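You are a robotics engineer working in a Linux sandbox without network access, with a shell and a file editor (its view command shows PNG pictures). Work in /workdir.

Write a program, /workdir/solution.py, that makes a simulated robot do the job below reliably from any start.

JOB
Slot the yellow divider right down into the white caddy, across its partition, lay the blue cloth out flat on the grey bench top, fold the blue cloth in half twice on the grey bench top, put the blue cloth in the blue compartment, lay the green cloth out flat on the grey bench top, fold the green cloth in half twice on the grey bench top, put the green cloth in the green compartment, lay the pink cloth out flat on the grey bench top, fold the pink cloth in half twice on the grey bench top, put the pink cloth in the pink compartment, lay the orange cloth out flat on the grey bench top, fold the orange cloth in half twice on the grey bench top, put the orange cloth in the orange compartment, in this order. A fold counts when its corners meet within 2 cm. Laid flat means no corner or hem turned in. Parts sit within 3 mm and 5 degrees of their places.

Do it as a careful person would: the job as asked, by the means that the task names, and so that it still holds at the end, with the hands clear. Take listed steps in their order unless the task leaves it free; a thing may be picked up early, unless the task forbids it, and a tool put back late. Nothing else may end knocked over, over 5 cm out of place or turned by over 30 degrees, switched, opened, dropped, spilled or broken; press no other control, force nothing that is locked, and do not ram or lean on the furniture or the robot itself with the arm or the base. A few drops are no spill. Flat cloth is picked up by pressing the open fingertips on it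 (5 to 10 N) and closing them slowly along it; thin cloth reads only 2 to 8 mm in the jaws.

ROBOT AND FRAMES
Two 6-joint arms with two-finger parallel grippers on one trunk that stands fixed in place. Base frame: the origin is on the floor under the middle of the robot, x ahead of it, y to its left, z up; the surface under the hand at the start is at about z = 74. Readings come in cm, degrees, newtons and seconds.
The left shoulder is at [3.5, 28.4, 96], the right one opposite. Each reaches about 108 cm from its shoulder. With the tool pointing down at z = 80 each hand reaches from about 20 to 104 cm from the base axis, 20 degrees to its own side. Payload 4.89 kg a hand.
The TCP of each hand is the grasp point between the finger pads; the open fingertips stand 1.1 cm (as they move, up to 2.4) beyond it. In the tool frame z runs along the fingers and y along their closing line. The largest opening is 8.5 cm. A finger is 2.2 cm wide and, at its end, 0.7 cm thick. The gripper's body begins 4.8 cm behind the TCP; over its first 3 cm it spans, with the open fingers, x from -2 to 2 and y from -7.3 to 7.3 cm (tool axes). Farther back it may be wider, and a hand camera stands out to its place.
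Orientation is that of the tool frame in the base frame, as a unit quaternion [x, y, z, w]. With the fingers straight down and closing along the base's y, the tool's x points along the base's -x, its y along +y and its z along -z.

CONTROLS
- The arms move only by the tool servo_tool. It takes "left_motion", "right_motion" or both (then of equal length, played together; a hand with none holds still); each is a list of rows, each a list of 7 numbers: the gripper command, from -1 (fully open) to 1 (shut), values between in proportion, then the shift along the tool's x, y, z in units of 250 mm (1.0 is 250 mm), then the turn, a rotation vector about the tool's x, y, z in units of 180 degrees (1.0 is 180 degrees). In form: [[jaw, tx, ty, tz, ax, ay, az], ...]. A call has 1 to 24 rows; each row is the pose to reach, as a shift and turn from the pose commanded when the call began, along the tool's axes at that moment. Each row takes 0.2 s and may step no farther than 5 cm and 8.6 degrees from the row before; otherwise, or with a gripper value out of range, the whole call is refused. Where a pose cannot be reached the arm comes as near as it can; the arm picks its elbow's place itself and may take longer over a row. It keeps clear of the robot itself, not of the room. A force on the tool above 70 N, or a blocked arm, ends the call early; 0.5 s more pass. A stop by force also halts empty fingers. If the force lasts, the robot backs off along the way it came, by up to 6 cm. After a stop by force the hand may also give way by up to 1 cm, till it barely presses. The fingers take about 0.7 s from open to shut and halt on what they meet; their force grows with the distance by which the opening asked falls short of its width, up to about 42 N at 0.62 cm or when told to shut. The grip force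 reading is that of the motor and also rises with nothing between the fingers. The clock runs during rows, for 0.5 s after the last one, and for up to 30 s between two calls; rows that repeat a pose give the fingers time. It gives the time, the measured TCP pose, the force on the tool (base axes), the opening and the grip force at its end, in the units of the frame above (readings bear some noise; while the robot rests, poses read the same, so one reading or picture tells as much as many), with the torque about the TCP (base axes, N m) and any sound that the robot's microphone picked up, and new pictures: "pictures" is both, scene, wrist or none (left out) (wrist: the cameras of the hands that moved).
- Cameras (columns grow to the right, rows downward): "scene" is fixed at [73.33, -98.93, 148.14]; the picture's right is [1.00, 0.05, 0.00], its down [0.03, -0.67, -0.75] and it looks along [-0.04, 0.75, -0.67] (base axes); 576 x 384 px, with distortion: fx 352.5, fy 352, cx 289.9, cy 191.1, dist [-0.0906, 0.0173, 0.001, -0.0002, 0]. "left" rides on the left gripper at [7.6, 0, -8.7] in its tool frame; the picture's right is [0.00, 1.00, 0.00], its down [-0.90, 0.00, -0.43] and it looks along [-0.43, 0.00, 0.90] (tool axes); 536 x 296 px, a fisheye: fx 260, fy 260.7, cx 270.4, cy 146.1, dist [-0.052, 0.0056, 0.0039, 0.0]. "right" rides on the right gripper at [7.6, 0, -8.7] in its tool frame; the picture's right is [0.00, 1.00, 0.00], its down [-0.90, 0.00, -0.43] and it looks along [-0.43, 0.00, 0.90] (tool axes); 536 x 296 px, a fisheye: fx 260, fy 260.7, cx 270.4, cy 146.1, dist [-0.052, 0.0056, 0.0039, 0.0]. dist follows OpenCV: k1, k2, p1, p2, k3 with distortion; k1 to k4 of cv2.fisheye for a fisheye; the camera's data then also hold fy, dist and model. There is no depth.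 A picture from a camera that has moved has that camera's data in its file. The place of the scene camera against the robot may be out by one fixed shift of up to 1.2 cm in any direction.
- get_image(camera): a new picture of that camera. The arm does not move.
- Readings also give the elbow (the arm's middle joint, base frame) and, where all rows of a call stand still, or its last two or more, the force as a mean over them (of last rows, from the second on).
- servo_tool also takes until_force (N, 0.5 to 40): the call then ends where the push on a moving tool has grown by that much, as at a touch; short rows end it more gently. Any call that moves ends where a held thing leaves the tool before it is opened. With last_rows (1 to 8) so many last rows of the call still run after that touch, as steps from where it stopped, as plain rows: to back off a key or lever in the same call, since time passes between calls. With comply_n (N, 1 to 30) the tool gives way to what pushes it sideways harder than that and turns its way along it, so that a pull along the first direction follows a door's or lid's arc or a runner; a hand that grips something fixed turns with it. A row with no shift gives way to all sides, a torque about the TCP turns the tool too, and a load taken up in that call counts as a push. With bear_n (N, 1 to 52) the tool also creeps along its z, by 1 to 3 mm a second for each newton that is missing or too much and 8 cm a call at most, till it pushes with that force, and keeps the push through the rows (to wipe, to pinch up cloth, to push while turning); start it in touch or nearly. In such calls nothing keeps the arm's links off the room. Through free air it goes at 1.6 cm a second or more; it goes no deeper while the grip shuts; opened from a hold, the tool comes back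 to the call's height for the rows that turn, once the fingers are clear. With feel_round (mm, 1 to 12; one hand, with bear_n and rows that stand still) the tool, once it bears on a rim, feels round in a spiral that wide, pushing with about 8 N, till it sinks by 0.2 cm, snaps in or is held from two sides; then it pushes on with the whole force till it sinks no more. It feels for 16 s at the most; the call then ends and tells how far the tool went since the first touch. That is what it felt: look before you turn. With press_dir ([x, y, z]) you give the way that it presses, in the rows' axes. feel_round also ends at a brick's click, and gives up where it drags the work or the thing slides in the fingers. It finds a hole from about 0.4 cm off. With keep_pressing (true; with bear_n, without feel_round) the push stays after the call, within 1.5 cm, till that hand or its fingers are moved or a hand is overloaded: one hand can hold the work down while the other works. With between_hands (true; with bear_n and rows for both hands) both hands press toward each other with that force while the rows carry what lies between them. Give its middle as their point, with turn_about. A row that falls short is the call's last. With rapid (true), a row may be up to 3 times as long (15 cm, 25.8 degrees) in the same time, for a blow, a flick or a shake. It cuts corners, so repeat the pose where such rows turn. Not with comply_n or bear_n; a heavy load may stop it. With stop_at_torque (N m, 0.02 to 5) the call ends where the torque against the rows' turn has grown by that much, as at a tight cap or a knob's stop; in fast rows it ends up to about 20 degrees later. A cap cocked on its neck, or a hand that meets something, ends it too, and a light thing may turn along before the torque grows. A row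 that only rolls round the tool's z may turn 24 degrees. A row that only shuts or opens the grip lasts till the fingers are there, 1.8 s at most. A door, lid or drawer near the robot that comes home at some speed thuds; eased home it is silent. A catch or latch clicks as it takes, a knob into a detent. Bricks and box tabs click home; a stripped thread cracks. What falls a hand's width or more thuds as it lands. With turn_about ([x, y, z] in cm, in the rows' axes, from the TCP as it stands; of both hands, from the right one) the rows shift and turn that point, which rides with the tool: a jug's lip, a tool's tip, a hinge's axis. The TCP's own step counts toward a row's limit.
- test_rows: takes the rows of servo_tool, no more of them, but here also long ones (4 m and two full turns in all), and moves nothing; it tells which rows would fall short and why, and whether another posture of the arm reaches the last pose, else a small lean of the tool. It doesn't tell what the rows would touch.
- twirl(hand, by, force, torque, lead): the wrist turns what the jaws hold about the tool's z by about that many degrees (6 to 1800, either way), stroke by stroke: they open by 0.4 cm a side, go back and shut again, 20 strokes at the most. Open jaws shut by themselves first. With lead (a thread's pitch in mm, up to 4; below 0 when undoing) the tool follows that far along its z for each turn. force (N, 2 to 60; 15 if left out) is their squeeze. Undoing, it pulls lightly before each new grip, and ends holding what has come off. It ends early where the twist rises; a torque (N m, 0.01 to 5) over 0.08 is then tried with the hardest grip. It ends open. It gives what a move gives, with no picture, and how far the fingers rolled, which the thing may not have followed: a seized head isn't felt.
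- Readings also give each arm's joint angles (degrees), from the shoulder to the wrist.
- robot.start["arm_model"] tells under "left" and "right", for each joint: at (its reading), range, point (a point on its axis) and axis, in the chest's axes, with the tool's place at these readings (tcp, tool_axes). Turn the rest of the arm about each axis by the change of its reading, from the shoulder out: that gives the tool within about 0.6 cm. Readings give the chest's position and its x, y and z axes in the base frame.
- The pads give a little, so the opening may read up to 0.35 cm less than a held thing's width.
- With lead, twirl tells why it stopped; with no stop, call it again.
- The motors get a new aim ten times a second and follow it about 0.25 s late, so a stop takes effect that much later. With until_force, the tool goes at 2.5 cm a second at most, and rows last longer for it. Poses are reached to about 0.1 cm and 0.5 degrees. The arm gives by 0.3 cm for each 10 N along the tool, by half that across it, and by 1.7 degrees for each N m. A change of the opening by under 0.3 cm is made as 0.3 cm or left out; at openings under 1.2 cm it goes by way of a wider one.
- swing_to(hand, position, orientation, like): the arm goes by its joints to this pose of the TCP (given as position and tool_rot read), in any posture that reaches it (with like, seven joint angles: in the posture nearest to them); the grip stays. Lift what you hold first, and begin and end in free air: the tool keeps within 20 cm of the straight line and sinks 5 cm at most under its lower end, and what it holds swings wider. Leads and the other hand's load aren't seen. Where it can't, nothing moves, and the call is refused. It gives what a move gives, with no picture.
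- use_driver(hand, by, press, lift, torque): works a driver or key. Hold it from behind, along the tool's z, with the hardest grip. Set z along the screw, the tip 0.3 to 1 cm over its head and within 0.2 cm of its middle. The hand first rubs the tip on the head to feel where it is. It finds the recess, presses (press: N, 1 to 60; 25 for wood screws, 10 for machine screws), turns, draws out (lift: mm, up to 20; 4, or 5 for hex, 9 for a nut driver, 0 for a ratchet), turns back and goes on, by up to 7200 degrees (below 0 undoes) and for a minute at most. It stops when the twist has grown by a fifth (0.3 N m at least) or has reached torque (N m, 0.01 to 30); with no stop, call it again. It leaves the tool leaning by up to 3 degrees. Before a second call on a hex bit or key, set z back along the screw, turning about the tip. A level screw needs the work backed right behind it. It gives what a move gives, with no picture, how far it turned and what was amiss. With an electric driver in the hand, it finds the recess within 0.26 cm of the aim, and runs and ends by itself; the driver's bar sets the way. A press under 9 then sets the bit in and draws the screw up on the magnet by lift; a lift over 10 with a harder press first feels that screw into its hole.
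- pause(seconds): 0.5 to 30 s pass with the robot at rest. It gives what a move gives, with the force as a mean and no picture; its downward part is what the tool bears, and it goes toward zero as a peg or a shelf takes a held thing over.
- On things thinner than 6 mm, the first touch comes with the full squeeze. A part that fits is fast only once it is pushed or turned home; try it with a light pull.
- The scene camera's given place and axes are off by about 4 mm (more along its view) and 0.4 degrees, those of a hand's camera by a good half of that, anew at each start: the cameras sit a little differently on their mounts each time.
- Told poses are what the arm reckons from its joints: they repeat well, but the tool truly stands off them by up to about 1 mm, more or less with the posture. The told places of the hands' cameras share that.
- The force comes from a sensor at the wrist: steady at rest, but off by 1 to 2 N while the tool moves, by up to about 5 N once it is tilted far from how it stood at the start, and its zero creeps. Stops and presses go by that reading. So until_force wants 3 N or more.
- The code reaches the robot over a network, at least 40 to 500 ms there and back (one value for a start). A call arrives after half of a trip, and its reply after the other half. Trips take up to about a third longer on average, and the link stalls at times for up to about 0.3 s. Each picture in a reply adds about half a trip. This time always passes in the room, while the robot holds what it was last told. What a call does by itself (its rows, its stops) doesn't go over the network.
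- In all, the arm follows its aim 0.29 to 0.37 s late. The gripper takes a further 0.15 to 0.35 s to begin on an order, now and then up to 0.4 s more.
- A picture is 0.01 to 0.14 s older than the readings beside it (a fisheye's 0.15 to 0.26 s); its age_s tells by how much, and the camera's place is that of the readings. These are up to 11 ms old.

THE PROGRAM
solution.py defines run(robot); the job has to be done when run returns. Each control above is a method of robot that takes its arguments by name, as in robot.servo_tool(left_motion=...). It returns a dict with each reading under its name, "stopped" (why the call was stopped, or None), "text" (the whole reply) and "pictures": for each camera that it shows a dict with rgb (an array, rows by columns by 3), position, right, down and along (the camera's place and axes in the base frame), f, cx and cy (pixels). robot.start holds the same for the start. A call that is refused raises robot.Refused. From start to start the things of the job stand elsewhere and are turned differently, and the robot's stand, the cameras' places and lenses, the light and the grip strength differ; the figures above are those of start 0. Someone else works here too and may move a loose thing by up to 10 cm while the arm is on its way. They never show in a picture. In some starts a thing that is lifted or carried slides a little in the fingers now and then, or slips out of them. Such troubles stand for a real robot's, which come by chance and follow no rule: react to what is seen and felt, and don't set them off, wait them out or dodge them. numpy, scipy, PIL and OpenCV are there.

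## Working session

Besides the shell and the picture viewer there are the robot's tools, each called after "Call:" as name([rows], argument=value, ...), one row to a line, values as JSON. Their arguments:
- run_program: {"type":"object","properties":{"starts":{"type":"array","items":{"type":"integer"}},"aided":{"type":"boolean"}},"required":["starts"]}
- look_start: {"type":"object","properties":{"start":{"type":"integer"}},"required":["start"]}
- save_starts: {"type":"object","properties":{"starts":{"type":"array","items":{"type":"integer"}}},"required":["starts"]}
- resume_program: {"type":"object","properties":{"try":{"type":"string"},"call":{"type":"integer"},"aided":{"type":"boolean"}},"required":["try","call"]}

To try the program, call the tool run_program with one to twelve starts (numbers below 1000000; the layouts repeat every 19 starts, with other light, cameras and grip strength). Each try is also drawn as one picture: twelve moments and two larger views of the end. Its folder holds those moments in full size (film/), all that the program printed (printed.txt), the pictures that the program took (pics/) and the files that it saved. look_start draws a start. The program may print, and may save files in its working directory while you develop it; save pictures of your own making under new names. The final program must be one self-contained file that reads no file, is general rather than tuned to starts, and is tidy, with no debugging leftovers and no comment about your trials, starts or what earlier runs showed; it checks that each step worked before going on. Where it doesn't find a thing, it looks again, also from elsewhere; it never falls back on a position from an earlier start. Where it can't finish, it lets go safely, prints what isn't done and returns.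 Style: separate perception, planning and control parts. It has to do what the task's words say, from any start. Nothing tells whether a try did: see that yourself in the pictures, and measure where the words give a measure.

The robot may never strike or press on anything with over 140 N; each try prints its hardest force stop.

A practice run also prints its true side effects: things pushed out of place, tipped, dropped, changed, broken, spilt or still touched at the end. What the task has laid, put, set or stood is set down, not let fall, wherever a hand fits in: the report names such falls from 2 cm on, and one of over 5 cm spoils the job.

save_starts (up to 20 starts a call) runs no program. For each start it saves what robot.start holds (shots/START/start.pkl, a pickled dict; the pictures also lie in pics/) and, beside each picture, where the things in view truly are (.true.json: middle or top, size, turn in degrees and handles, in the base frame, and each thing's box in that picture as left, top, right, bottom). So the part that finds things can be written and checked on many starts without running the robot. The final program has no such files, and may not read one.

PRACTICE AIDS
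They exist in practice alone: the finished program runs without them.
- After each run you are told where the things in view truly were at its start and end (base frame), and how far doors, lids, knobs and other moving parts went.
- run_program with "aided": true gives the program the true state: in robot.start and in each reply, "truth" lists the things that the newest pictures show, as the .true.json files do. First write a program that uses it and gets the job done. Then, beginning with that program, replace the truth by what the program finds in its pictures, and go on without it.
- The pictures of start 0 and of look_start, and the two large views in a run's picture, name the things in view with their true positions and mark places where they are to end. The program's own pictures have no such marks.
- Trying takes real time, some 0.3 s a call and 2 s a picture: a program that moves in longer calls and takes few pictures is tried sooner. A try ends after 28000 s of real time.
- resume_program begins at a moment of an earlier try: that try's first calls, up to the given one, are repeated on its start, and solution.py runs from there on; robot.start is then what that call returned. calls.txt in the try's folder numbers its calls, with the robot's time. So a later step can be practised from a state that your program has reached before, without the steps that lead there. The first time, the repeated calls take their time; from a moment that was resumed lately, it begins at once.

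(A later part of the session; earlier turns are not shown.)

```bash
cd /workdir && cat src/p7_job.py
```

```text
# ======================================================================================
# The job
# ======================================================================================

class Step:
    def __init__(self, lookout):
        self.lookout, self.hands, self.arms, self.reach = lookout, lookout.hands, lookout.arms, lookout.reach


class DividerStep(Step):
    """Takes the divider from its stand and slots it into the caddy."""

    name = "slotting the divider into the caddy"

    def do(self):
        divider = None
        for _ in range(5):
            try:
                self.carry_in(divider or self.lookout.see_divider())
            except Trouble as trouble:
                print(f"The divider needs another go: {trouble}.")
            divider = self.feel_in_slot() if self.lookout.caddy else None
            if divider and abs(divider_seat(self.lookout.caddy).to_own(divider.to_base(DIVIDER_ENDS))[:, 2]).max() < 0.3:
                return
        raise Trouble("the divider would not go home")

    def holds(self, view):
        return divider_in_place(view, divider_seat(self.lookout.caddy))

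    def carry_in(self, divider):
        """Carries the divider into its slot, or back to where it stood if it doesn't go in."""
        hand, caddy = self.lookout.hand, self.lookout.caddy
        if not divider_in_place(self.lookout.look_from(hand, divider_grip(divider, 3.0).raised(4)), divider):
            raise Trouble("it has been moved")
        try:
            self.hands.take(hand, divider_grip(divider, 3.0))
            self.hands.carry(hand, slotting(divider_seat(caddy))[0])
            view = self.arms.look(hand)
            if sum(label_in_place(view, caddy, colour) for colour in CLOTHS) < 2:
                raise Trouble("the caddy has been moved")
            if self.hands.slot(hand, divider_seat(caddy)) > 0.6:
                raise Trouble("it has not found its slot")
        except Trouble:
            if self.hands.holding():
                self.hands.put_back(hand, divider_grip(divider))
            raise
        finally:
            self.arms.open([hand], 3.0)

    def feel_in_slot(self):
        """The divider's pose, from a press on either end, if it stands in its slot. Otherwise None."""
        if not self.holds(self.lookout.see_caddy()):
            return None
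        hand, seat = self.lookout.hand, divider_seat(self.lookout.caddy)
        tops = seat.to_base(DIVIDER_ENDS + [0, 0, DIVIDER_SIZE[2] / 2])
        near, far = (self.hands.feel(hand, top, seat.yaw - 90 * SIDE[hand], CADDY_HEIGHT + 0.5) - top[2] for top in tops)
        return Placed(seat.to_base([0, 0, (near + far) / 2]), seat.yaw, heading([norm(tops[1] - tops[0]), near - far]))


class ClothStep(Step):
    """Lays a cloth out, folds it twice and puts it away. Where a part of that turns out badly, it starts afresh."""

    MOST_ATTEMPTS, MOST_MOVES = 7, 45
    PATIENCE = 4  # after so many fruitless spreads with two hands the cloth is hung from one corner

    def __init__(self, lookout, colour):
        super().__init__(lookout)
        self.colour = colour
        self.name = f"laying out, folding and putting away the {colour} cloth"
        self.moves = iter(range(self.MOST_MOVES))
        self.patience = self.PATIENCE
        self.clearings = 3  # how often another cloth may yet be laid aside
        self.slides = 6  # how often this one may yet be drawn back from the bench's edge
        self.leeway = 0.0  # how much of the checks' safety margin is given up
        self.near = None  # where the cloth was last laid down
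        self.laid = np.zeros(2)  # the way that it was laid down
        self.shunned = []  # the places where pinching it is of no use
        self.stroked = []  # the hems that have been stroked out since

    def do(self):
        for attempt in range(self.MOST_ATTEMPTS):
            self.leeway = 0.07 * attempt
            try:
                return self.stow(self.fold_again(self.fold(self.lay_flat())))
            except Trouble as trouble:
                self.recover(trouble)
        raise Trouble(f"the {self.colour} cloth went wrong time after time")

    def holds(self, view):
        return label_covered(view, self.lookout.caddy, self.colour)

    def recover(self, trouble):
        print(f"The {self.colour} cloth needs another go: {trouble}.")
        self.hands.let_go(self.spot())

    def room(self):
        return Room(self.lookout.bench, self.colour)

    def spot(self):
        return work_spot(self.room(), self.reach)

    def note_laid(self, spot, plan):
        self.lookout.bench.forget(self.colour)
        self.near, self.laid, self.shunned, self.stroked = spot[:2], plan.track.way, [], []

    def see(self, height, thickness):
        cloth = self.lookout.see_cloth(self.colour, height, thickness, self.near)
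        if cloth is None:
            raise Trouble("it is not on the bench")
        return cloth

    # ---- laying out ----

    def lay_flat(self):
        """Spreads and smooths the cloth till nothing is turned in. Gives the flat cloth."""
        limit = 0.05
        for _ in self.moves:
            try:
                cloth = self.lookout.see_cloth(self.colour, 38 if self.near is None else 48, 0.15, self.near)
                if cloth is None:
                    self.take_out()
                    continue
                if cloth.opened > 0.8 or cloth.opened > 0.66 and cloth.dent() < 2.5:
                    if self.slide_back(cloth):
                        continue
                    limit, self.patience = min(limit + 0.04, 0.4), self.PATIENCE
                    if cloth.unevenness() > (limit if self.stroked else -0.25) and self.stroke(cloth):
                        continue
                    if cloth.unevenness() <= limit:
                        return cloth
                if not self.make_room():
                    self.spread(cloth, self.spot())
            except Trouble as trouble:
                self.recover(trouble)
        raise Trouble("it would not lie flat")

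    def spread(self, cloth, spot):
        most_hands = 2 if self.patience > 0 else 1
        plan = self.hands.choose(spreads(cloth, spot, self.reach, self.room(), self.shunned, self.laid, most_hands))
        try:
            self.hands.spread(plan)
        except Trouble:
            missed = [hand for hand in plan.grips if hand not in self.hands.holding(0.12)]
            self.shunned += [plan.grips[hand].xy for hand in missed or plan.grips]
            raise
        self.patience = self.patience - 1 if len(plan.grips) == 2 else self.PATIENCE
        self.note_laid(spot, plan)

    def slide_back(self, cloth):
        """Draws the cloth away from the bench's edge. Gives whether that was needed."""
        plan = sliding_back(cloth, self.spot(), self.room())
        if plan is None or self.slides == 0:
            return False
        self.slides -= 1
        self.hands.stroke(self.hands.choose([plan]))
        return True

    def stroke(self, cloth):
        """Strokes out the hem that needs it most. Gives whether there was one to be tried."""
        hems = hems_to_stroke(cloth, self.laid, self.stroked)
        if hems:
            self.stroked.append(hems[0].outward)
            self.hands.stroke(self.hands.choose(strokings(hems[0], self.reach.bench_z)))
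        return bool(hems)

    def make_room(self):
        """Lays another cloth aside if it lies where this one is to be laid out. Gives whether there was one."""
        spot = self.spot()
        others = set(self.lookout.bench.cloths_in(rectangle(spot, 0, CLOTH_SIDE, CLOTH_SIDE))) - {self.colour}
        if not others or self.clearings == 0:
            return False
        self.clearings -= 1
        other = ClothStep(self.lookout, min(others))
        cloth, room = other.see(42, 0.15), other.room()
        plan = self.hands.choose(spreads(cloth, spot, self.reach, room, [], other.laid, 1))
        self.hands.pinch(plan.grips)
        self.arms.follow(plan.ascent(self.reach)[:1], step=4)
        self.hands.let_go(place_aside(spot, room))
        self.lookout.look_down(spot[:2] + [15, 0], 48)
        return True

    def take_out(self):
        """Takes the cloth out of the caddy and lays it on the bench."""
        view, spot = self.lookout.see_caddy(), self.spot()
        caddy = self.lookout.caddy
        for place in places_in_caddy(view, caddy, self.colour):
            if all(norm(place[:2] - tried) > 2 for tried in self.shunned):
                self.shunned.append(place[:2])
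                bites = [(place, direction(caddy.yaw + by), direction(caddy.yaw + by + 90)) for by in (0, 90)]
                plan = self.hands.choose(one_hand_spreads(bites, spot, self.reach, self.room()))
                self.hands.spread(plan)
                self.lookout.bare_labels.add(self.colour)
                return self.note_laid(spot, plan)
        raise Trouble("it is nowhere to be seen")

    # ---- folding and putting away ----

    def fold(self, flat):
        spot = self.spot()
        plan = self.hands.choose(first_folds(flat, spot, self.room(), self.laid))
        self.hands.fold(plan)
        self.note_laid(spot, plan)
        cloth = self.see(42, 0.4)
        self.shunned = [corner for corner in cloth.frame if (corner - cloth.middle) @ self.laid > 0]
        if cloth.first_fold_error(self.laid) > self.leeway:
            raise Trouble("the corners of the first fold don't meet")
        return cloth

    def slide_out(self, frame, planner):
        """Slides a folded cloth till its frame's first side overhangs the bench's edge, at a place that suits a planner.

        Gives the planner's plan for the cloth as it then lies.
        """
        options = berths(frame, self.lookout.edge, self.room(), self.reach, planner)
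        berth = next((berth for berth in options if self.hands.find(planner(berth))), None)
        if berth is None:
            raise Trouble("the arms cannot work at the bench's edge")
        for _ in range(3):
            self.hands.stroke(self.hands.choose(slidings(frame, berth, self.reach, self.lookout.hand)))
            self.lookout.bench.forget(self.colour)
            self.near, self.shunned = berth.mean(0), []
            frame = unbent(self.see(38, 0.4).frame, berth)
            if (abs(frame - berth)[:2] < [0.45, 2.0]).all():
                return self.hands.choose(planner(frame))
        raise Trouble("it would not slide to the bench's edge")

    def fold_again(self, doubled):
        """Gives the direction in which the cloth's four own corners then lie."""
        side = SIDE[self.lookout.hand]
        frames = [np.roll(doubled.frame, k, 0) for k in range(4)]
        frame = max(frames, key=lambda frame: side * unit(frame[1] - frame[0]) @ self.laid)
        plan = self.slide_out(frame, lambda frame: second_folds(frame, self.lookout.edge))
        self.hands.clamp(plan)
        self.hands.put_down(plan)
        self.near, self.patience = self.near + [CLOTH_SIDE / 4, 0], 0
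        return unit([1, side])

    def stow(self, open_corner):
        hand, caddy = self.lookout.hand, self.lookout.caddy
        cloth = self.see(30, 0.7)
        if cloth.second_fold_error(open_corner) > self.leeway:
            raise Trouble("the corners of the second fold don't meet")
        frame = np.roll(cloth.frame, HANDS.index(hand) - np.argmax(cloth.frame @ open_corner), 0)
        plan = self.slide_out(frame, lambda frame: stowings(frame, self.lookout.edge, hand, caddy, self.colour, self.reach))
        self.hands.clamp(plan)
        view = self.arms.look(hand)
        if not any(label_in_place(view, caddy, colour) for colour in CLOTHS):
            self.hands.let_go(self.spot())
            self.lookout.see_caddy()
            raise Trouble("the caddy has been moved")
        self.hands.put_down(plan)
        self.lookout.bench.forget(self.colour)
        self.lookout.bare_labels.discard(self.colour)
        view = self.lookout.look_down(caddy.to_base([*LABELS[self.colour], 0])[:2], 30)
        if stowing_error(view, caddy, self.colour) > 2 * self.leeway:
            self.take_out()
            raise Trouble("it did not stay folded in its compartment")


def run(robot):
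    lookout = Lookout(Hands(Arms(robot), Reach(robot.start)))
    steps = [DividerStep(lookout)] + [ClothStep(lookout, colour) for colour in CLOTHS]
    done = []
    try:
        for step in steps:
            step.do()
            done.append(step)
        view = lookout.see_caddy()
        done = [step for step in steps if step.holds(view)]
    except Trouble as trouble:
        print(f"Giving up: {trouble}.")
    with contextlib.suppress(Trouble):
        lookout.hands.travel(lookout.reach.with_rests({}, lookout.arms.poses()))
    undone = [step.name for step in steps if step not in done]
    print("Not done: " + "; ".join(undone) + "." if undone else "The job is done.")
```

```bash
cd /workdir && cat src/p0_head.py src/p2_cloth.py
```

```text
"""Slots the divider into the caddy, then lays out, folds and puts away four cloths.

Parts: geometry, perception, planning, control and the job itself. Units: cm, degrees, newtons.
"""
import contextlib
import itertools
from dataclasses import astuple, dataclass, replace
from functools import cached_property

import cv2
import numpy as np
from scipy import ndimage
from scipy.optimize import least_squares
from scipy.spatial.transform import Rotation

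HANDS = ("left", "right")
SIDE = {"left": 1.0, "right": -1.0}
OTHER = {"left": "right", "right": "left"}
CLOTHS = ("blue", "green", "pink", "orange")

NOMINAL_BENCH_Z = 74.0
FULL_OPENING = 8.5
LEAST_OPENING = 1.4  # the fingers reach narrower openings only by a slow detour
FINGERTIP = 2.4  # how far the shut fingertips stand beyond the TCP

# The caddy in its own frame, whose x runs along the divider's slot.
CADDY_SIDE, CADDY_HEIGHT, CADDY_FLOOR = 34.0, 4.0, 0.45
LABEL_SIDE = 13.0
LABELS = {"blue": (-8.4, 8.4), "green": (-8.4, -8.4), "pink": (8.4, 8.4), "orange": (8.4, -8.4)}
DIVIDER_SIZE = np.array([33.0, 0.4, 5.2])
STAND_SIZE = (22.0, 5.0)
CLOTH_SIDE = 25.5


class Trouble(Exception):
    """A step did not go as planned."""


# ======================================================================================
# Geometry
# ======================================================================================

def turn(axis, degrees):
    return Rotation.from_euler(axis, degrees, degrees=True).as_matrix()


def norm(v):
    return np.linalg.norm(v, axis=-1)


def unit(v):
    v = np.asarray(v, float)
    return v / (norm(v)[..., None] + 1e-12)


def heading(v):
    return float(np.degrees(np.arctan2(v[1], v[0])))


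def direction(degrees):
    return np.array([np.cos(np.radians(degrees)), np.sin(np.radians(degrees))])


def leftward(v):
    return np.stack([-v[..., 1], v[..., 0]], -1)


def cross(a, b):
    return a[..., 0] * b[..., 1] - a[..., 1] * b[..., 0]


def wrap(angle, period=360.0, about=0.0):
    return (angle - about + period / 2) % period - period / 2 + about


def at_height(xy, z):
    xy = np.asarray(xy, float)[..., :2]
    return np.concatenate([xy, np.full(xy.shape[:-1] + (1,), z)], -1)


def rectangle(centre, yaw, length, width):
    """The corners of a rectangle, anticlockwise."""
    u = direction(yaw)
    signs = np.array([[1, 1], [-1, 1], [-1, -1], [1, -1]]) / 2
    return np.asarray(centre)[:2] + (signs * [length, width]) @ np.array([u, leftward(u)])


def along_sides(polygon, count):
    """So many evenly spaced points on each side of a polygon."""
    return np.vstack(np.linspace(polygon, np.roll(polygon, -1, 0), count, endpoint=False))


# ---- the cloths and the room on the bench ----------------------------------------------

@dataclass
class Corner:
    """A corner of a cloth's outline."""
    tip: np.ndarray
    ahead: np.ndarray  # the way its side runs, anticlockwise round the cloth
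    behind: np.ndarray  # the way its other side runs
    straight: tuple  # how far each of these two sides runs straight
    place: float  # how far along the outline it lies
    promise: float  # how much it looks like one of the cloth's own four corners, lying flat
    pointed: float  # 1 for a right or sharp angle, less for a blunt one


@dataclass
class Hem:
    """A side of a cloth that lies nearly flat."""
    ends: np.ndarray
    outward: np.ndarray
    short: np.ndarray  # at either end, how much of the cloth's length is missing between this side and the opposite one
    nicks: np.ndarray  # at either end, how much of the corner is missing


class Cloth:
    """A cloth's outline as seen from above."""

    STEP = 0.2

    def __init__(self, outline, top):
        self.top = top
        outline = ndimage.gaussian_filter1d(outline, 1.5, axis=0, mode="wrap")
        run = np.r_[0, np.cumsum(norm(np.roll(outline, -1, 0) - outline))]
        self.perimeter = run[-1]
        places = np.arange(0, self.perimeter, self.STEP)
        self.outline = np.stack([np.interp(places, run[:-1], c, period=self.perimeter) for c in outline.T], -1)
        self.area = area(self.outline)
        self.opened = self.area / CLOTH_SIDE ** 2
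        self.middle = centroid(self.outline)
        outward = -leftward(unit(np.roll(self.outline, -2, 0) - np.roll(self.outline, 2, 0)))
        self.whole = bool(top.read(top.seen, self.outline + 0.5 * outward).min() > 0.5)
        beside, beyond = (top.read(top.hsv[..., 2], self.outline + gap * outward) for gap in (0.7, 2.0))
        self.shadow = np.clip(1 - beside / (beyond + 1e-6), 0, 0.3)

    def stretch_of(self, index, start, end):
        """The indices of the outline between two distances from one of its points."""
        return (index + np.round(np.linspace(start, end, int(abs(end - start) / self.STEP) + 1) / self.STEP)
                ).astype(int) % len(self.outline)

    def corners(self):
        reach = int(1.6 / self.STEP)
        ahead = np.roll(self.outline, -reach, 0) - self.outline
        before = self.outline - np.roll(self.outline, reach, 0)
        bend = np.degrees(np.arctan2(cross(before, ahead), (before * ahead).sum(1)))
        peaks = (bend > 30) & (bend == ndimage.maximum_filter1d(bend, 2 * reach + 1, mode="wrap"))
        return [self.corner_at(index) for index in np.flatnonzero(peaks)]

    def corner_at(self, index):
        lines, straight, roughness = [], [], 0.0
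        for sense in (1, -1):
            near = self.outline[self.stretch_of(index, 0.8 * sense, 3.8 * sense)]
            point, way = fit_line(near)
            lines.append((point, way))
            roughness = max(roughness, cross(way, near - point).std())
            far = self.outline[self.stretch_of(index, 0.8 * sense, CLOTH_SIDE * sense)] - point
            astray = abs(cross(way, far)) > 0.25 + 0.08 * (far @ way)
            straight.append(0.8 + self.STEP * np.argmax(np.r_[astray, True]))
        (_, ahead), (_, behind) = lines
        angle = np.degrees(np.arctan2(cross(ahead, behind), ahead @ behind)) % 360
        tip = crossing(*lines) if 60 < angle < 135 else self.outline[index]
        blunt = norm(tip - self.outline[index])
        shadow = self.shadow[self.stretch_of(index, -4, 4)].mean()
        doubt = (((angle - 90) / 14) ** 2 + (roughness / 0.11) ** 2 + (max(blunt - 0.4, 0) / 0.7) ** 2
                 + (max(shadow - 0.01, 0) / 0.04) ** 2 + (3 / min(straight)) ** 2)
        return Corner(tip if blunt < 1.2 else self.outline[index], ahead, behind, tuple(straight),
                      index * self.STEP, float(1 / (1 + doubt / 3) ** 2), float(np.clip((145 - angle) / 45, 0, 1)))

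    @cached_property
    def frame(self):
        """The corners, anticlockwise, of the four straight sides that fit the outline best."""
        box = rectangle(*bounding_box(self.outline))
        sides = []
        for a, b in zip(box, np.roll(box, -1, 0)):
            point, way = a, unit(b - a)
            share = (self.outline - a) @ way / norm(b - a)
            for tolerance in (1.2, 0.5, 0.3):
                near = (abs(cross(way, self.outline - point)) < tolerance) & (abs(share - 0.5) < 0.4)
                if near.sum() * self.STEP > 0.3 * norm(b - a):
                    point, way = fit_line(self.outline[near][np.argsort(share[near])])
            sides.append((point, way))
        return np.array([crossing(sides[k - 1], sides[k]) for k in range(4)])

    @property
    def sides(self):
        return norm(np.roll(self.frame, -1, 0) - self.frame)

    def dent(self):
        """How far the outline strays from its frame."""
        return max(abs(depth_inside(self.outline, point)) for point in along_sides(self.frame, 12))

    def unevenness(self):
        """By how much the outline falls short of that of a flat cloth; zero or less if nothing is turned in."""
        diagonals = np.ptp(self.outline @ unit(self.frame[:2] - self.frame[2:]).T, axis=0)
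        return max(CLOTH_SIDE - 1.0 - self.sides.min(), self.dent() - 1.0, np.sqrt(2) * CLOTH_SIDE - 1.9 - diagonals.min())

    def hems(self):
        for k in range(4):
            a, b, c, d = np.roll(self.frame, -k, 0)
            yield Hem(np.array([a, b]), -leftward(unit(b - a)), np.clip(CLOTH_SIDE - 0.3 - norm([d - a, c - b]), 0, 4),
                      np.array([max(-depth_inside(self.outline, end), 0) for end in (a, b)]))

    def stagger(self, toward):
        """How far apart the layers of a folded cloth end at the corner that lies toward a direction."""
        before, corner, after = np.roll(self.frame, 1 - np.argmax(self.frame @ toward), 0)[:3]
        near = self.outline[norm(self.outline - corner) < 9]
        ways = unit(corner - before), unit(corner - after)
        tips = [near[np.argmax(near @ (outward + 0.25 * along))] for outward, along in (ways, ways[::-1])]
        return float(norm(tips[0] - tips[1]))

    def first_fold_error(self, crease):
        """By how much the outline falls short of that of a well doubled cloth; zero or less if the corners meet."""
        stagger = max(self.stagger(sense * leftward(crease) - crease) for sense in (1, -1))
        widths, lengths = np.sort(self.sides).reshape(2, 2)
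        return max(lengths[1] - CLOTH_SIDE - 0.65, CLOTH_SIDE - 1.5 - lengths[0], widths[1] - CLOTH_SIDE / 2 - 0.75,
                   stagger - 1.4, self.dent() - 1.3)

    def rumple(self):
        """How sharply the shade changes well inside the outline, as it does round a flap that lies on top."""
        slope = ndimage.gaussian_gradient_magnitude(np.log(self.top.rgb.sum(-1) + 1e-3), 1.5) / self.top.cell
        inner = ndimage.binary_erosion(self.top.filled(self.outline), iterations=round(3.1 / self.top.cell))
        return float(np.percentile(slope[inner], 97)) if inner.any() else np.inf

    def second_fold_error(self, open_corner):
        """The same for a cloth that is folded twice."""
        return max(self.sides.max() - CLOTH_SIDE / 2 - 0.42, self.stagger(open_corner) - 1.5, self.dent() - 1.2,
                   5 * (self.rumple() - 0.2))


def fit_line(points):
    """A point on the line through the points, and the way that they run along it."""
    middle = points.mean(0)
    way = np.linalg.svd(points - middle, full_matrices=False)[2][0]
    return middle, way if way @ (points[-1] - points[0]) >= 0 else -way


def crossing(first, second):
    (p, u), (q, v) = first, second
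    return p + u * cross(q - p, v) / cross(u, v)


def find_cloth(view, colour, z, near, ignore=None):
    """The cloth of a colour near a place, or None. What lies in the polygon 'ignore' is left out."""
    top = TopView(view, z, near, 30, 0.12)
    wanted = ~top.filled(ignore) if ignore is not None else True
    core = top.mask(colour) & wanted
    rough = top.outlines(core, 45)
    if not rough:
        return None
    patch = top.filled(rough[0])
    hue, saturation = COLOURS[colour][0], np.median(top.hsv[..., 1][patch & core])
    mask = (abs(wrap(top.hsv[..., 0] - hue)) < COLOURS[colour][1] + 4) & (top.hsv[..., 1] > 0.5 * saturation)
    mask &= ndimage.binary_dilation(patch, iterations=12) & wanted
    return Cloth(top.outlines(ndimage.binary_closing(mask | patch & ndimage.binary_erosion(patch, iterations=4),
                                                     iterations=2), 0)[0], top)


def stowing_error(view, caddy, colour):
    """By how much a cloth falls short of lying folded within its compartment. Its outline takes in its label."""
    middle = caddy.to_base([*LABELS[colour], 0.3])
    cloth = find_cloth(view, colour, middle[2], middle)
    if cloth is None or not label_covered(view, caddy, colour):
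        return np.inf
    farthest = abs(caddy.to_own(at_height(cloth.outline, middle[2]))[:, :2] - LABELS[colour]).max()
    return max(farthest - 9.5, cloth.sides.max() - 15.6, 5 * (cloth.rumple() - 0.28))


def places_in_caddy(view, caddy, colour):
    """The places, clear of the caddy's walls, that show a cloth's colour; those off its own label first."""
    places = [place for label in sorted(LABELS, key=lambda label: label == colour) for place in on_label(label, 5)]
    return [caddy.to_base(place) for place in places
            if view.share_of(colour, caddy.to_base(at_height(along_sides(rectangle(place, 0, 3, 3), 3), 0.5))) > 0.8]


def measure_edge(view, rough):
    """The bench's edge, from the steepest fall in brightness about a rough guess, or None. Its x axis points inward."""
    grid = np.stack(np.meshgrid(np.arange(-4, 4.01, 0.1), np.arange(-25, 25.01, 0.5), indexing="ij"), -1)
    points = rough.to_base(at_height(grid, 0))
    pixels = view.project(points)
    hsv = cv2.cvtColor(view.sample(pixels), cv2.COLOR_RGB2HSV)
    rise = ndimage.gaussian_filter(hsv[..., 2] * (1 - hsv[..., 1]), (1.5, 1), order=(1, 0))
    bare = (view.sees(pixels) & ~view.behind_fingers(pixels)).all(0) & (hsv[-25:, :, 1].mean(0) < 0.12)
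    found = points[rise.argmax(0), np.arange(len(bare)), :2][bare]
    point, way = np.median(found, 0) if len(found) else 0, direction(rough.yaw + 90)
    for tolerance in (1.0, 0.4, 0.2):
        near = abs(cross(way, found - point)) < tolerance
        if near.sum() < 25:
            return None
        point, way = fit_line(found[near])
    return Placed(at_height(crossing((point, way), (np.zeros(2), direction(0))), rough.position[2]), heading(way) - 90)


class BenchMap:
    """What covers the bench, kept up to date from the pictures."""

    CENTRE, HALF, CELL = (65.0, 0.0), 70, 0.5

    def __init__(self):
        steps = np.arange(int(2 * self.HALF / self.CELL) + 1) * self.CELL - self.HALF
        self.xy = self.CENTRE + np.stack(np.meshgrid(steps, steps, indexing="ij"), -1)
        self.known, self.blocked = np.zeros((2, len(steps), len(steps)), bool)
        self.cloths = {colour: self.known.copy() for colour in CLOTHS}
        self.solids = {}  # the outlines of the caddy and of the divider's stand

    def cells(self, polygon):
        points = np.round((polygon - self.xy[0, 0]) / self.CELL).astype(np.int32)[:, ::-1]
        return cv2.fillPoly(np.zeros(self.known.shape, np.uint8), [points.copy()], 1) > 0

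    def update(self, view, bench_z):
        top = TopView(view, bench_z, self.CENTRE, self.HALF, self.CELL)
        seen = top.seen & (norm(self.xy - view.position[:2]) < view.position[2] - bench_z)
        self.known |= seen
        bare, outside = seen.copy(), ~self.cells(self.solids["caddy"])
        for colour, layer in self.cloths.items():
            cloth = ndimage.binary_opening(top.mask(colour) & outside, iterations=2)
            layer[seen] = ndimage.binary_fill_holes(ndimage.binary_dilation(cloth, iterations=2))[seen]
            bare &= ~layer
        self.blocked[bare] = ((top.hsv[..., 1] > 0.14) | (top.hsv[..., 2] < 0.64))[bare]

    def near_edge(self):
        """Where, seen from the caddy toward the robot, the bench ends."""
        x, y = np.moveaxis(self.xy, -1, 0)
        counted = self.known & (abs(y) < 25) & (x < self.solids["caddy"][:, 0].min() + 3)
        mostly_floor = (self.blocked & counted).sum(1) > np.maximum(0.7 * counted.sum(1), 20 / self.CELL)
        return x[mostly_floor].max(initial=0)

    def place_of(self, colour):
        patches, count = ndimage.label(self.cloths[colour])
        sizes = np.bincount(patches.ravel())[1:] * self.CELL ** 2
        return self.xy[patches == 1 + np.argmax(sizes)].mean(0) if count and sizes.max() > 60 else None

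    def forget(self, colour):
        self.cloths[colour][:] = False

    def cloths_in(self, polygon):
        inside = self.cells(polygon)
        return [colour for colour, layer in self.cloths.items() if layer[inside].sum() * self.CELL ** 2 > 25]


class Room:
    """What is in one cloth's way on the bench: other cloths less so than hard things and the bench's end."""

    def __init__(self, bench, colour):
        self.bench = bench
        hard = [ndimage.binary_opening(bench.blocked | ~bench.known, iterations=2), bench.xy[..., 0] <= bench.near_edge(),
                *map(bench.cells, bench.solids.values())]
        soft = [layer for other, layer in bench.cloths.items() if other != colour]
        self.hindrance = np.float32(np.any(soft, 0) + 2.0 * np.any(hard, 0))

    def crowding(self, polygon):
        return self.hindrance[self.bench.cells(polygon)].sum() * self.bench.CELL ** 2

    def is_hard(self, polygon):
        return self.hindrance[self.bench.cells(polygon)].max(initial=0) > 1

    def fingers_fit(self, place):
        return (self.crowding(rectangle(place, 0, 8, 8)) < 110
                and all(depth_inside(outline, place) < -3.2 for outline in self.bench.solids.values()))
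```

```bash
cd /workdir && cat src/p4_clothplan.py
```

```text
# ---- handling the divider --------------------------------------------------------------

DIVIDER_GRIP = np.array([-1.9, 0.0, 2.3])  # beside the middle, so that the fingers clear the partition


def divider_grip(divider, opening=0.0):
    return Pose(divider.to_base(DIVIDER_GRIP), divider.yaw, -divider.dip, opening)


def divider_seat(caddy):
    return Placed(caddy.to_base([0, 0, DIVIDER_SIZE[2] / 2]), wrap(caddy.yaw, 180))


def slotting(seat):
    """The hand's poses that work the divider in, weaving so that it finds its way: first the far end into its slot,
    then the near end, then the notch over the partition."""
    rim = CADDY_HEIGHT - CADDY_FLOOR
    along, across, about_end = np.array([[1, 0, 0, 0, 0], [0, 1, 0, 0, 0], [0, 0.5, 0, -np.degrees(1 / DIVIDER_SIZE[0]), 0]])

    def weave(first, last, way, swings):
        return [(x, 0, z, 0, dip) + swing * way for (x, z, dip), swing in zip(np.linspace(first, last, len(swings)), swings)]

    points = [(-0.3, 0, rim + 1.8, 0, 3.5),
              *weave((-0.3, rim + 1.05, 3.5), (-0.3, rim + 0.4, 3.5), across, [0.25, -0.25] * 3),
              *weave((-0.15, rim + 0.2, 3.5), (0.5, rim - 0.8, 3.5), across, [0.25, -0.25] * 3 + [0.17, -0.12, 0.07, 0]),
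              *weave((0.5, rim - 0.8, 3), (0.65, rim - 0.8, -0.3), about_end, 0.6 * np.sin(np.linspace(0, 4 * np.pi, 33))),
              *weave((0.3, rim / 2 + 0.15, 0), (0.3, rim / 2 - 0.6, 0), along, [0.3, -0.3] * 3 + [0]), (0.3, 0, -0.4, 0, 0)]
    return [divider_grip(Placed(seat.to_base(point[:3]), seat.yaw + point[3], point[4])) for point in points]


# ---- handling cloth --------------------------------------------------------------------

IN_JAWS = 1.7  # how much of a pinched cloth is drawn up between the fingers
HEM = 2.3  # how far from its edge a cloth is pinched
OVERHANG = 2.3  # how far a folded cloth is slid out over the bench's edge, so that a finger gets under it
RELEASE = 2.4  # the opening that lets go of a folded cloth
OFF_EDGE = 1.55  # how far from the edge the middle of a finger passes along it
LEANS = ((60, 0), (54, 0), (54, 8), (52, 15), (48, 22), (48, 30))  # tilts and splays of a hand at the edge, the best first


@dataclass(frozen=True)
class Track:
    """A straight way over a surface for one hand, or for two side by side."""
    origin: np.ndarray
    way: np.ndarray
    yaws: dict
    sense: float = 0.0  # 1 where the left hand keeps to the left of the way, -1 where the right one does
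    span: float = 0.0
    splay: float = 0.0  # how far two hands lean away from each other

    def at(self, along, height, tilt=0.0, opening=0.0):
        """The hands' poses at a point of the track; with a positive tilt the wrists go ahead."""
        poses = {}
        for hand, yaw in self.yaws.items():
            outward = self.sense * SIDE[hand] * leftward(self.way)
            xy = self.origin[:2] + along * self.way + outward * self.span / 2
            poses[hand] = touching(xy, self.origin[2] + height, yaw, opening, tilt * self.way + self.splay * outward)
        return poses

    def moved(self, middle, by, ahead):
        """The track turned by an angle, with its origin so far ahead of a place."""
        way = direction(heading(self.way) + by)
        return replace(self, origin=middle + ahead * at_height(way, 0), way=way,
                       yaws={hand: yaw + by for hand, yaw in self.yaws.items()})

    def spanning(self, span):
        return replace(self, span=span, splay=float(np.clip(2 * (19 - span), 0, 16)))


def abreast(tracks, along, height, tilt, opening=0.0):
    """The poses of hands that each follow a track of their own."""
    return {hand: pose for track in tracks for hand, pose in track.at(along, height, tilt, opening).items()}


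class Plan:
    def landmarks(self, reach):
        """The stages by which to judge whether the arms can carry the plan out."""
        raise NotImplementedError

    def suits(self, reach):
        return reach.allows(*self.landmarks(reach))


@dataclass(frozen=True)
class Laying(Plan):
    """How a cloth is taken up, hung from the hands and laid down along a track, up to the track's origin."""
    grips: dict
    track: Track
    free: float  # how far the cloth hangs below the fingertips
    drag: float  # how far its end is drawn over the surface
    tilt: float
    height: float = 0.3

    def hanging(self, clearance=2.5):
        return self.track.at(-self.free - self.drag - 2, self.free + clearance)

    def ascent(self, reach):
        lifts = [{hand: pose.raised(share * (self.free + 1.5)).but(opening=0.0) for hand, pose in self.grips.items()}
                 for share in (1, 0.75, 0.5, 0.25)]
        return [next(filter(reach.allows, lifts), lifts[-1]), self.hanging()]

    def descent(self):
        at, free = self.track.at, self.free
        return [at(-free - self.drag, free), at(-free - self.drag / 2, free - 1.5), at(-free, free - 3),
                at(-1.5, 3, self.tilt), at(0, self.height, self.tilt)]

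    def retreat(self, opening):
        return self.track.at(0.3 + self.tilt / 12, self.height + 3.6 - self.tilt / 16, self.tilt, opening)

    def landmarks(self, reach):
        return [self.grips, *self.ascent(reach), self.descent()[-1], self.retreat(2.4)]

    def suits(self, reach):
        stages = [reach.with_rests(stage) for stage in self.landmarks(reach)]
        return reach.allows(*stages) and reach.passes(*stages[1:3])


@dataclass(frozen=True)
class Stroking(Plan):
    """How the hands go along tracks while they press on a cloth."""
    tracks: list
    course: list  # row by row: how far along, the tilt and the opening

    def at(self, height, along, tilt, opening):
        return abreast(self.tracks, along, height, tilt, opening)

    def approach(self):
        along, tilt, opening = self.course[0]
        return [self.at(0.2 + above, along - 0.6 * above, tilt, opening) for above in (1.5, 0.5, 0)]

    def push(self):
        return [self.at(0.2, *row) for row in (self.course[0], *self.course, self.course[-1])]

    def landmarks(self, reach):
        return [self.at(7, *self.course[0]), self.at(0, *self.course[0]), self.at(0, *self.course[-1])]


@dataclass(frozen=True)
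class Sliding(Plan):
    """How a hand presses its open fingertips on a folded cloth, turns it and slides it over the bench."""
    hand: str
    first: Pose
    last: Pose

    def approach(self):
        return [{self.hand: self.first.raised(above)} for above in (1.5, 0.5, 0)]

    def push(self):
        turned = self.last.but(position=(self.first.position + self.last.position) / 2)
        shares = np.linspace(0, 1, 3 + int(norm(self.last.xy - turned.xy) / 1.3))
        return [{self.hand: a.toward(b, share)} for a, b in ((self.first, turned), (turned, self.last)) for share in shares]

    def landmarks(self, reach):
        return [{self.hand: pose} for pose in (self.first.raised(7), self.first, self.last, self.last.raised(7))]


@dataclass(frozen=True)
class Clamping(Plan):
    """How the hands reach under the corners that overhang the bench's edge, and clamp all layers there.

    Each hand's track begins where its fingertips are to hold the cloth, and leads out of the cloth.
    """
    tracks: list
    tilt: float
    splay: float  # leans the hands over the bench, away from the robot's trunk

    def approach(self):
        return {hand: pose.but(position=pose.position - 4.7 * pose.axes[:, 2]) for hand, pose in self.entry().items()}

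    def entry(self, share=1.0, sunk=1.0, swing=0.0):
        tracks = [replace(track, splay=self.splay) for track in self.tracks]
        poses = abreast(tracks, -share * (self.tilt - 34) / 20, -0.3 - 3.9 * sunk, self.tilt, self.OPENING * share)
        return {hand: pose.at(pose.xy - [swing * (0.4 - self.splay / 35), 0]) for hand, pose in poses.items()}

    def closing(self):
        """The lower fingers rise under the drooping cloth and swing out with it; only then the upper ones come down."""
        return [self.entry(*point) for point in ((0.9, 0.75), (0.8, 0.5, 0.6), (0.7, 0.3, 1), (0.55, 0.15, 1), (0.4, 0.15, 0.5),
                                                 (0.24, 0.15), (0.24, 0.15), (0, 0), (0, 0))]

    def landmarks(self, reach):
        return [self.approach(), self.entry(), *self.ascent(), *self.descent(), self.retreat()]

    def suits(self, reach):
        return reach.allows(*self.landmarks(reach), gap=-np.inf)


@dataclass(frozen=True)
class Flipping(Clamping):
    """Turns one end of a doubled cloth over, on a slack arc, onto the other end."""
    goals: list  # the hands' tracks at the other end
    spin: float

    OPENING = 6.2

    def on_arc(self, share, height, spun, along=0.0, opening=0.0):
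        poses = {}
        for track, goal in zip(self.tracks, self.goals):
            (hand,), radius = track.yaws, norm(goal.origin - track.origin) / 2
            first, last = (way.at(along - 0.6 * height, height * radius, tilt, opening)[hand]
                           for way, tilt in ((replace(track, splay=self.splay), self.tilt), (goal, 52)))
            poses[hand] = first.toward(last, share).spun(SIDE[hand] * spun * self.spin)
        return poses

    def ascent(self):
        return [self.on_arc(*point) for point in ((0.05, 0.25, 0.15), (0.14, 0.5, 0.3), (0.4, 0.88, 0.5), (0.5, 1, 0.63))]

    def descent(self):
        return [self.on_arc(*point) for point in ((0.72, 0.7, 0.8), (0.9, 0.35, 0.93), (1, 0.12, 1))]

    def retreat(self):
        return self.on_arc(1, 0.15, 1, 4.5, RELEASE)


@dataclass(frozen=True)
class Stowing(Clamping):
    """Hangs a folded cloth from its four own corners, carries it over the caddy's walls and lays it down."""
    start: Track  # the hand's track, turned toward the cloth's diagonal
    goal: Track  # the same in the compartment

    OPENING = 7.2
    SKEW = 27  # how far that track is turned
    FREE = 15.0  # how far the cloth hangs below the fingertips

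    def on(self, track, *point):
        return {hand: pose.swung(self.SKEW + self.splay / 3) for hand, pose in track.at(*point).items()}

    def ascent(self):
        clear = self.FREE + DIVIDER_SIZE[2] + 2.5
        return [*(self.on(self.start, *point) for point in ((-2, 5, 45), (-7, 13, 25), (-7, clear, 25))),
                self.on(self.goal, 3 - self.FREE, clear, 25)]

    def descent(self):
        landing = [(ahead - self.FREE, self.FREE - down, 25) for ahead, down in ((2, -0.3), (3.6, 1.9), (7.7, 4.8))]
        return [self.on(self.goal, *point) for point in (*landing, (-2.3, 4.3, 30), (-1.9, 2.3, 30))]

    def retreat(self):
        return self.on(self.goal, 1.7, 6, 30, RELEASE)


def in_order(options):
    return [plan for _, plan in sorted(options, key=lambda option: option[0])]


def work_spot(room, reach):
    """The place with the most room for the flat cloth where both hands can work on it."""
    xy, cell = room.bench.xy, room.bench.CELL
    steps = np.arange(-20, 20.1, cell)
    margin = np.maximum(abs(steps)[:, None], abs(steps)) - CLOTH_SIDE / 2
    crowding = cv2.filter2D(room.hindrance, -1, np.float32(np.exp(-np.maximum(margin - 1, 0) / 2)))
    cost = crowding * cell ** 2 + 0.04 * norm(xy - [55, 0]) ** 2
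    near = norm(xy - [55, 0]) < 30
    for spot in at_height(xy[near][np.argsort(cost[near])[::5]], reach.bench_z):
        track = Track(spot, direction(0), {"left": -90, "right": 90}, 1, 20)
        if reach.allows(track.at(CLOTH_SIDE / 2 + 6, CLOTH_SIDE)):
            return spot
    raise Trouble("there is no room on the bench")


def place_aside(spot, room):
    """A free place behind the work spot."""
    return min((spot + [23, shift, 0] for shift in range(-15, 26, 5)),
               key=lambda place: room.crowding(rectangle(place, 0, 22, 22)))


def bite(corner, forward, z):
    """Where to pinch beside a corner so as to hold one of its sides level, the way that side runs, and the way in."""
    side = corner.ahead if forward else corner.behind
    inward = leftward(side) if forward else -leftward(side)
    other = corner.behind if forward else corner.ahead
    narrowing = np.clip(HEM * (other @ side) / max(other @ inward, 0.3), -0.5, 2.0)
    return at_height(corner.tip + (2.8 + narrowing) * side + HEM * inward, z), side, inward


def two_hand_spreads(bites, spot, reach, room):
    """The ways to spread a cloth by the hem between two bites, the easiest first."""
    free = CLOTH_SIDE - HEM - IN_JAWS
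    options = []
    for sense, flips, lean in itertools.product((1, -1), ((0, 0), (0, 1), (1, 0)), (0, 10, 18)):
        held = dict(zip(HANDS, bites[::sense]))
        chord = held["right"][0] - held["left"][0]
        swing = wrap(heading(chord) + 90)
        yaws = {hand: SIDE[hand] * (180 * flip - 90) for hand, flip in zip(HANDS, flips)}
        track = Track(spot, np.array([sense, 0.0]), yaws, sense).spanning(np.clip(norm(chord) - 1.5, 9, 19))
        grips = {}
        for hand, (place, side, _) in held.items():
            yaw = yaws[hand] + swing + wrap(heading(side) - heading(SIDE[hand] * chord))
            grips[hand] = touching(place, place[2], yaw, 3.6, -lean * direction(yaw) * (direction(yaw) @ side))
        if abs(swing) < 125 and reach.allows(grips):
            cost = abs(swing) + 60 * sum(flips) + 2 * lean + 15 * sense - 8 * min(reach.gap(grips), 5)
            options += [(cost - 3 * tilt - 8 * drag + 10 * shift,
                         Laying(grips, track.moved(spot + [shift, 0, 0], 0, free - CLOTH_SIDE / 2), free, drag, tilt))
                        for tilt, drag, shift in itertools.product((40, 25, 10), (7, 4), (0, 3))]
    return in_order(options)


def one_hand_spreads(bites, spot, reach, room):
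    """The ways to hang a cloth from one of some bites and lay it down again, the easiest first."""
    half = CLOTH_SIDE / np.sqrt(2)
    free = 2 * half - HEM - IN_JAWS - 1
    beds = [(spot + [0, shift, 0], bearing) for bearing in (-115, -90, -65, 65, 90, 115) for shift in (-5, 0, 5, 10)]
    costs = [room.crowding(rectangle(middle, bearing, 2 * half + 12, 20)) + norm(middle - spot) + abs(abs(bearing) - 90) / 6
             for middle, bearing in beds]
    options = []
    for hand, (place, side, inward), lean, facing in itertools.product(HANDS, bites, (0, 15, -15), (1, -1)):
        yaw = wrap(heading(facing * side), about=reach.bearing(hand, place))
        grips = {hand: touching(place, place[2], yaw, 3.6, lean * direction(yaw))}
        if reach.allows(grips, {hand: grips[hand].raised(7)}):
            for cost, (middle, bearing) in zip(costs, beds):
                by = wrap(yaw + bearing - heading(inward), about=reach.bearing(hand, middle)) - yaw
                track = Track(middle, inward, {hand: yaw}).moved(middle, by, free - half)
                options.append((cost + abs(by) / 15 + abs(lean), Laying(grips, track, free, 4, 30)))
    return in_order(options)


def pair_promise(cloth, first, second, laid):
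    """How likely two corners, anticlockwise in this order, are the two ends of a hem that isn't turned in."""
    chord = second.tip - first.tip
    run = (second.place - first.place) % cloth.perimeter
    bends = [abs(wrap(heading(way) - heading(chord))) for way in (first.ahead, -second.behind)]
    doubt = ((max(norm(chord) - CLOTH_SIDE - 0.5, 0) / 1.5) ** 2 + (max(run - CLOTH_SIDE - 1, 0) / 7) ** 2
             + (max(CLOTH_SIDE - 3 - run, 0) / 3.5) ** 2 + (max(max(bends) - 45, 0) / 30) ** 2)
    if cloth.opened > 0.72:
        doubt += 2 * np.clip(CLOTH_SIDE - 0.8 - norm(chord), 0, 2) + 2 * (1 - cross(unit(chord), laid))
    return np.sqrt(first.promise * second.promise) * (np.exp(-doubt / 2) + 0.02) * (13 < norm(chord) < 33)


def spreads(cloth, spot, reach, room, shunned, laid, most_hands):
    """The ways to open a cloth out, the most promising first.

    They keep off the shunned places. 'laid' is the way that the cloth was last laid down, or zero.
    """
    hull = cv2.convexHull(np.float32(cloth.outline))[:, 0]
    corners, lifted = [], laid.any()
    for corner in cloth.corners():
        promise = corner.promise + (0.15 if lifted else 0.02) * corner.pointed * (depth_inside(hull, corner.tip) < 1)
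        promise *= 0.2 ** sum(norm(corner.tip - place) < 5 for place in shunned)
        corners.append(replace(corner, promise=promise / (1 + room.crowding(rectangle(corner.tip, 0, 5, 5)) / 4)))
    choices = [(-corner.promise * (0.03 if lifted else 0.2) * min(norm(corner.tip - cloth.middle) / 14, 1.2),
                (one_hand_spreads, corner, corner)) for corner in corners]
    if most_hands == 2:
        choices += [(-pair_promise(cloth, *pair, laid), (two_hand_spreads, *pair))
                    for pair in itertools.permutations(corners, 2)]
    for planner, first, second in in_order(choice for choice in choices if choice[0] < 0):
        bites = bite(first, True, reach.bench_z), bite(second, False, reach.bench_z)
        if all(room.fingers_fit(place) for place, _, _ in bites):
            plans = (plan for plan in planner(bites, spot, reach, room) if plan.suits(reach))
            yield from itertools.compress(plans, (rank in (0, 1, 3, 6, 10, 15) for rank in range(16)))


def hems_to_stroke(cloth, laid, stroked):
    """The near and the far hem, as far as they are worth stroking out; the one that was held last comes first."""
    options = []
    for hem in cloth.hems():
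        times = sum(hem.outward @ way > 0.7 for way in stroked)
        need = max(hem.nicks + hem.short * (1 if hem.outward @ laid > 0 else 0.7))
        if abs(hem.outward[0]) > 0.7 and times < 2 and len(stroked) < 3 and (need > 0.6 or not stroked):
            options.append((0.5 * times - need if stroked else -hem.outward @ laid, hem))
    return in_order(options)


def strokings(hem, z):
    """The ways to stroke out both ends of a hem: one finger of each hand holds the cloth, the other pushes on.

    Where a corner is missing, the stroke turns toward it.
    """
    course = [(0.6 * (opening - 1.5), -3.5, opening) for opening in np.linspace(1.5, FULL_OPENING, 10)]
    for share in (1, 0):
        tracks = []
        for hand, k in zip(HANDS, np.argsort(-hem.ends[:, 1])):
            inward = unit(hem.ends[1 - k] - hem.ends[k])
            fan = share * np.clip((hem.nicks[k] - 0.4) / (hem.short[k] + 0.5), 0, 0.8)
            way = unit(hem.outward - fan * inward)
            back = np.clip(hem.short[k] + 2 * hem.nicks[k] + 1 + fan, 4.6 + fan, 9)
            origin = hem.ends[k] + 2.1 * (1 - fan) * inward - back * way
            tracks.append(Track(at_height(origin, z), way, {hand: wrap(heading(way) + 90, 180, -90 * SIDE[hand])}))
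        yield Stroking(tracks, course)


def sliding_back(cloth, spot, room):
    """The way to draw a nearly flat cloth back to the work spot if it has crept up to the bench's edge, or None."""
    near, *_, far = sorted(cloth.hems(), key=lambda hem: hem.outward[0])
    distance = CLOTH_SIDE / 2 - (far.ends.mean(0) - spot[:2]) @ far.outward
    if distance < 2 or not room.is_hard(np.vstack([near.ends, near.ends[::-1] + 2.5 * near.outward])):
        return None
    yaws = {hand: heading(far.outward) - 90 * SIDE[hand] for hand in HANDS}
    track = Track(at_height(far.ends.mean(0) - 4 * far.outward, spot[2]), far.outward, yaws, 1, CLOTH_SIDE - 5)
    return Stroking([track], [(along, 0, 0) for along in np.linspace(0, distance + 1, 12)])


def midlines(frame, z, inset):
    """The tracks that put both hands on a midline of a frame, with their cameras outward."""
    middles = (frame + np.roll(frame, -1, 0)) / 2 - frame.mean(0)
    for to_left, sense in itertools.product(middles, (1, -1)):
        swing = wrap(heading(to_left) - 90)
        if abs(swing) < 100:
            yield Track(at_height(frame.mean(0), z), -sense * leftward(unit(to_left)),
                        {hand: swing - 90 * SIDE[hand] for hand in HANDS}, sense, 2 * (norm(to_left) - inset)), swing


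def first_folds(cloth, spot, room, laid):
    """The ways to lift the flat cloth by its midline and lay it down doubled.

    The half that ends up underneath loses length in the bend, so the pinch lies a little behind the midline.
    """
    free = CLOTH_SIDE / 2 - IN_JAWS
    options = []
    for shift in itertools.product((0, -2.5, 2.5), (0, -5, 5)):
        middle = spot + [*shift, 0]
        bed = rectangle(middle, 0, CLOTH_SIDE / 2 + 4, CLOTH_SIDE + 4)
        for line, swing in midlines(cloth.frame, spot[2], 1.9):
            track = line.moved(middle, -swing, free + 0.7 - CLOTH_SIDE / 4)
            run_up = rectangle(middle[:2] - 2 * track.way, 0, 22, CLOTH_SIDE + 2)
            cost = 1.25 * abs(swing) + 60 * (line.way @ laid) + norm(shift) + room.crowding(run_up) + 3 * room.crowding(bed)
            options += [(cost - 2 * tilt, Laying(line.at(-0.3, 0, 0, 3.4), track, free, 8, tilt, 1.6))
                        for tilt in (35, 20, 5)]
    return in_order(options)


def lie_of(frame, z):
    """The middle of a frame's first side, facing the opposite side."""
    return Placed(at_height(frame[:2].mean(0), z), heading(frame[2:].mean(0) - frame[:2].mean(0)))


def berths(frame, edge, room, reach, planner):
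    """The places, the best for a planner's clampings first, at which a frame's first side overhangs the bench's edge."""
    corners = lie_of(frame, 0).to_own(at_height(frame, 0))
    options = []
    for along in np.arange(-10, 22.1, 2):
        berth = edge.to_base(corners + [-OVERHANG, along, 0])[:, :2]
        plan = next((plan for plan in planner(berth) if plan.suits(reach)), None)
        if plan:
            crowding = room.crowding(berth + [2 * OVERHANG, 0]) + room.crowding(rectangle(berth[2:].mean(0), edge.yaw, 8, 29))
            options.append((crowding + abs(along) / 2 + plan.splay - plan.tilt, berth))
    return in_order(options)


def unbent(frame, berth):
    """The frame of a cloth that lies about a berth, with its corners in that order and its overhang straightened."""
    frame = min((np.roll(frame, k, 0) for k in range(4)), key=lambda rolled: norm(rolled - berth).sum())
    return np.vstack([frame[:1:-1] + unit(frame[:2] - frame[:1:-1]) * norm(berth[:2] - berth[:1:-1])[:, None], frame[2:]])


def slidings(frame, berth, reach, leading):
    """The ways to slide a folded cloth to a berth. The fingers stand along a long cloth, and across a square one."""
    lie, goal = lie_of(frame, reach.bench_z), lie_of(berth, reach.bench_z)
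    is_long = norm(frame[2] - frame[1]) > 0.75 * CLOTH_SIDE
    inward, yaw, opening, thickness = (CLOTH_SIDE / 2, 90, 8.0, 0.4) if is_long else (OVERHANG + 4.5, 0, 6.0, 0.7)
    options = []
    for hand, half, laps in itertools.product(HANDS, (0, 180), (0, -1, 1)):
        by = wrap(goal.yaw - lie.yaw) + 360 * laps
        midway = wrap(lie.yaw + yaw + half + by / 2, about=reach.bearing(hand, lie.position))
        first, last = (touching(place.to_base([inward, 0, 0]), reach.bench_z + thickness, midway + share * by, opening)
                       for place, share in ((lie, -0.5), (goal, 0.5)))
        options.append((2 * abs(by) + abs(midway) + 100 * (hand != leading), Sliding(hand, first, last)))
    return in_order(options)


def side_track(hand, corner, other, margin, depth, z):
    """The track of a hand that lies on its side and holds a cloth so far from a corner toward another one, and so deep."""
    along = unit(other - corner)
    outward = SIDE[hand] * leftward(along) * np.sign(along[0])
    way = unit(outward - along / 9)
    return Track(at_height(corner + margin * along - depth * outward, z), way, {hand: wrap(heading(way) - 90 * SIDE[hand])}, -1)


def clamp_margin(corner, edge):
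    """How far from an overhanging corner the middle of a finger passes."""
    return -edge.to_own(at_height(corner, 0))[0] - OFF_EDGE


def second_folds(frame, edge):
    """The ways to turn the overhanging end of a doubled cloth over onto the other one.

    The end slips on a little as the fingers open, so it is put down short.
    """
    depth = min(HEM, norm(frame[1] - frame[0]) / 2 - 3.75)
    tracks, goals = [], []
    for hand, near, far in zip(HANDS, frame[:2], frame[:1:-1]):
        tracks.append(side_track(hand, near, far, clamp_margin(near, edge), depth, edge.position[2]))
        goals.append(side_track(hand, far, near, clamp_margin(near, edge) + 0.6, depth + 0.3, edge.position[2]))
    return [Flipping(tracks, *lean, goals, spin) for lean in LEANS for spin in (150, 140)]


def stowings(frame, edge, hand, caddy, colour, reach):
    """The ways to take a folded cloth by the overhanging corner on a hand's side and lay it in its compartment.

    That corner ends by the caddy's outer wall, which is lower than the divider.
    """
    k, label = HANDS.index(hand), LABELS[colour]
    track = side_track(hand, frame[k], frame[3 - k], clamp_margin(frame[k], edge), HEM + 0.3, edge.position[2])
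    start = track.moved(track.origin, SIDE[hand] * Stowing.SKEW, 0)
    lie = Placed(at_height(frame.mean(0), edge.position[2]), heading(frame[k] - frame[k + 2]))
    for lean, end in itertools.product(LEANS, (-1, 1)):
        bed = Placed(caddy.to_base([*label, 0]), caddy.yaw + heading([end, np.sign(label[1])]))
        by = wrap(bed.yaw - lie.yaw, about=reach.bearing(hand, bed.position) - start.yaws[hand])
        yield Stowing([track], *lean, start, start.moved(bed.to_base(lie.to_own(start.origin)), by, 0))
```

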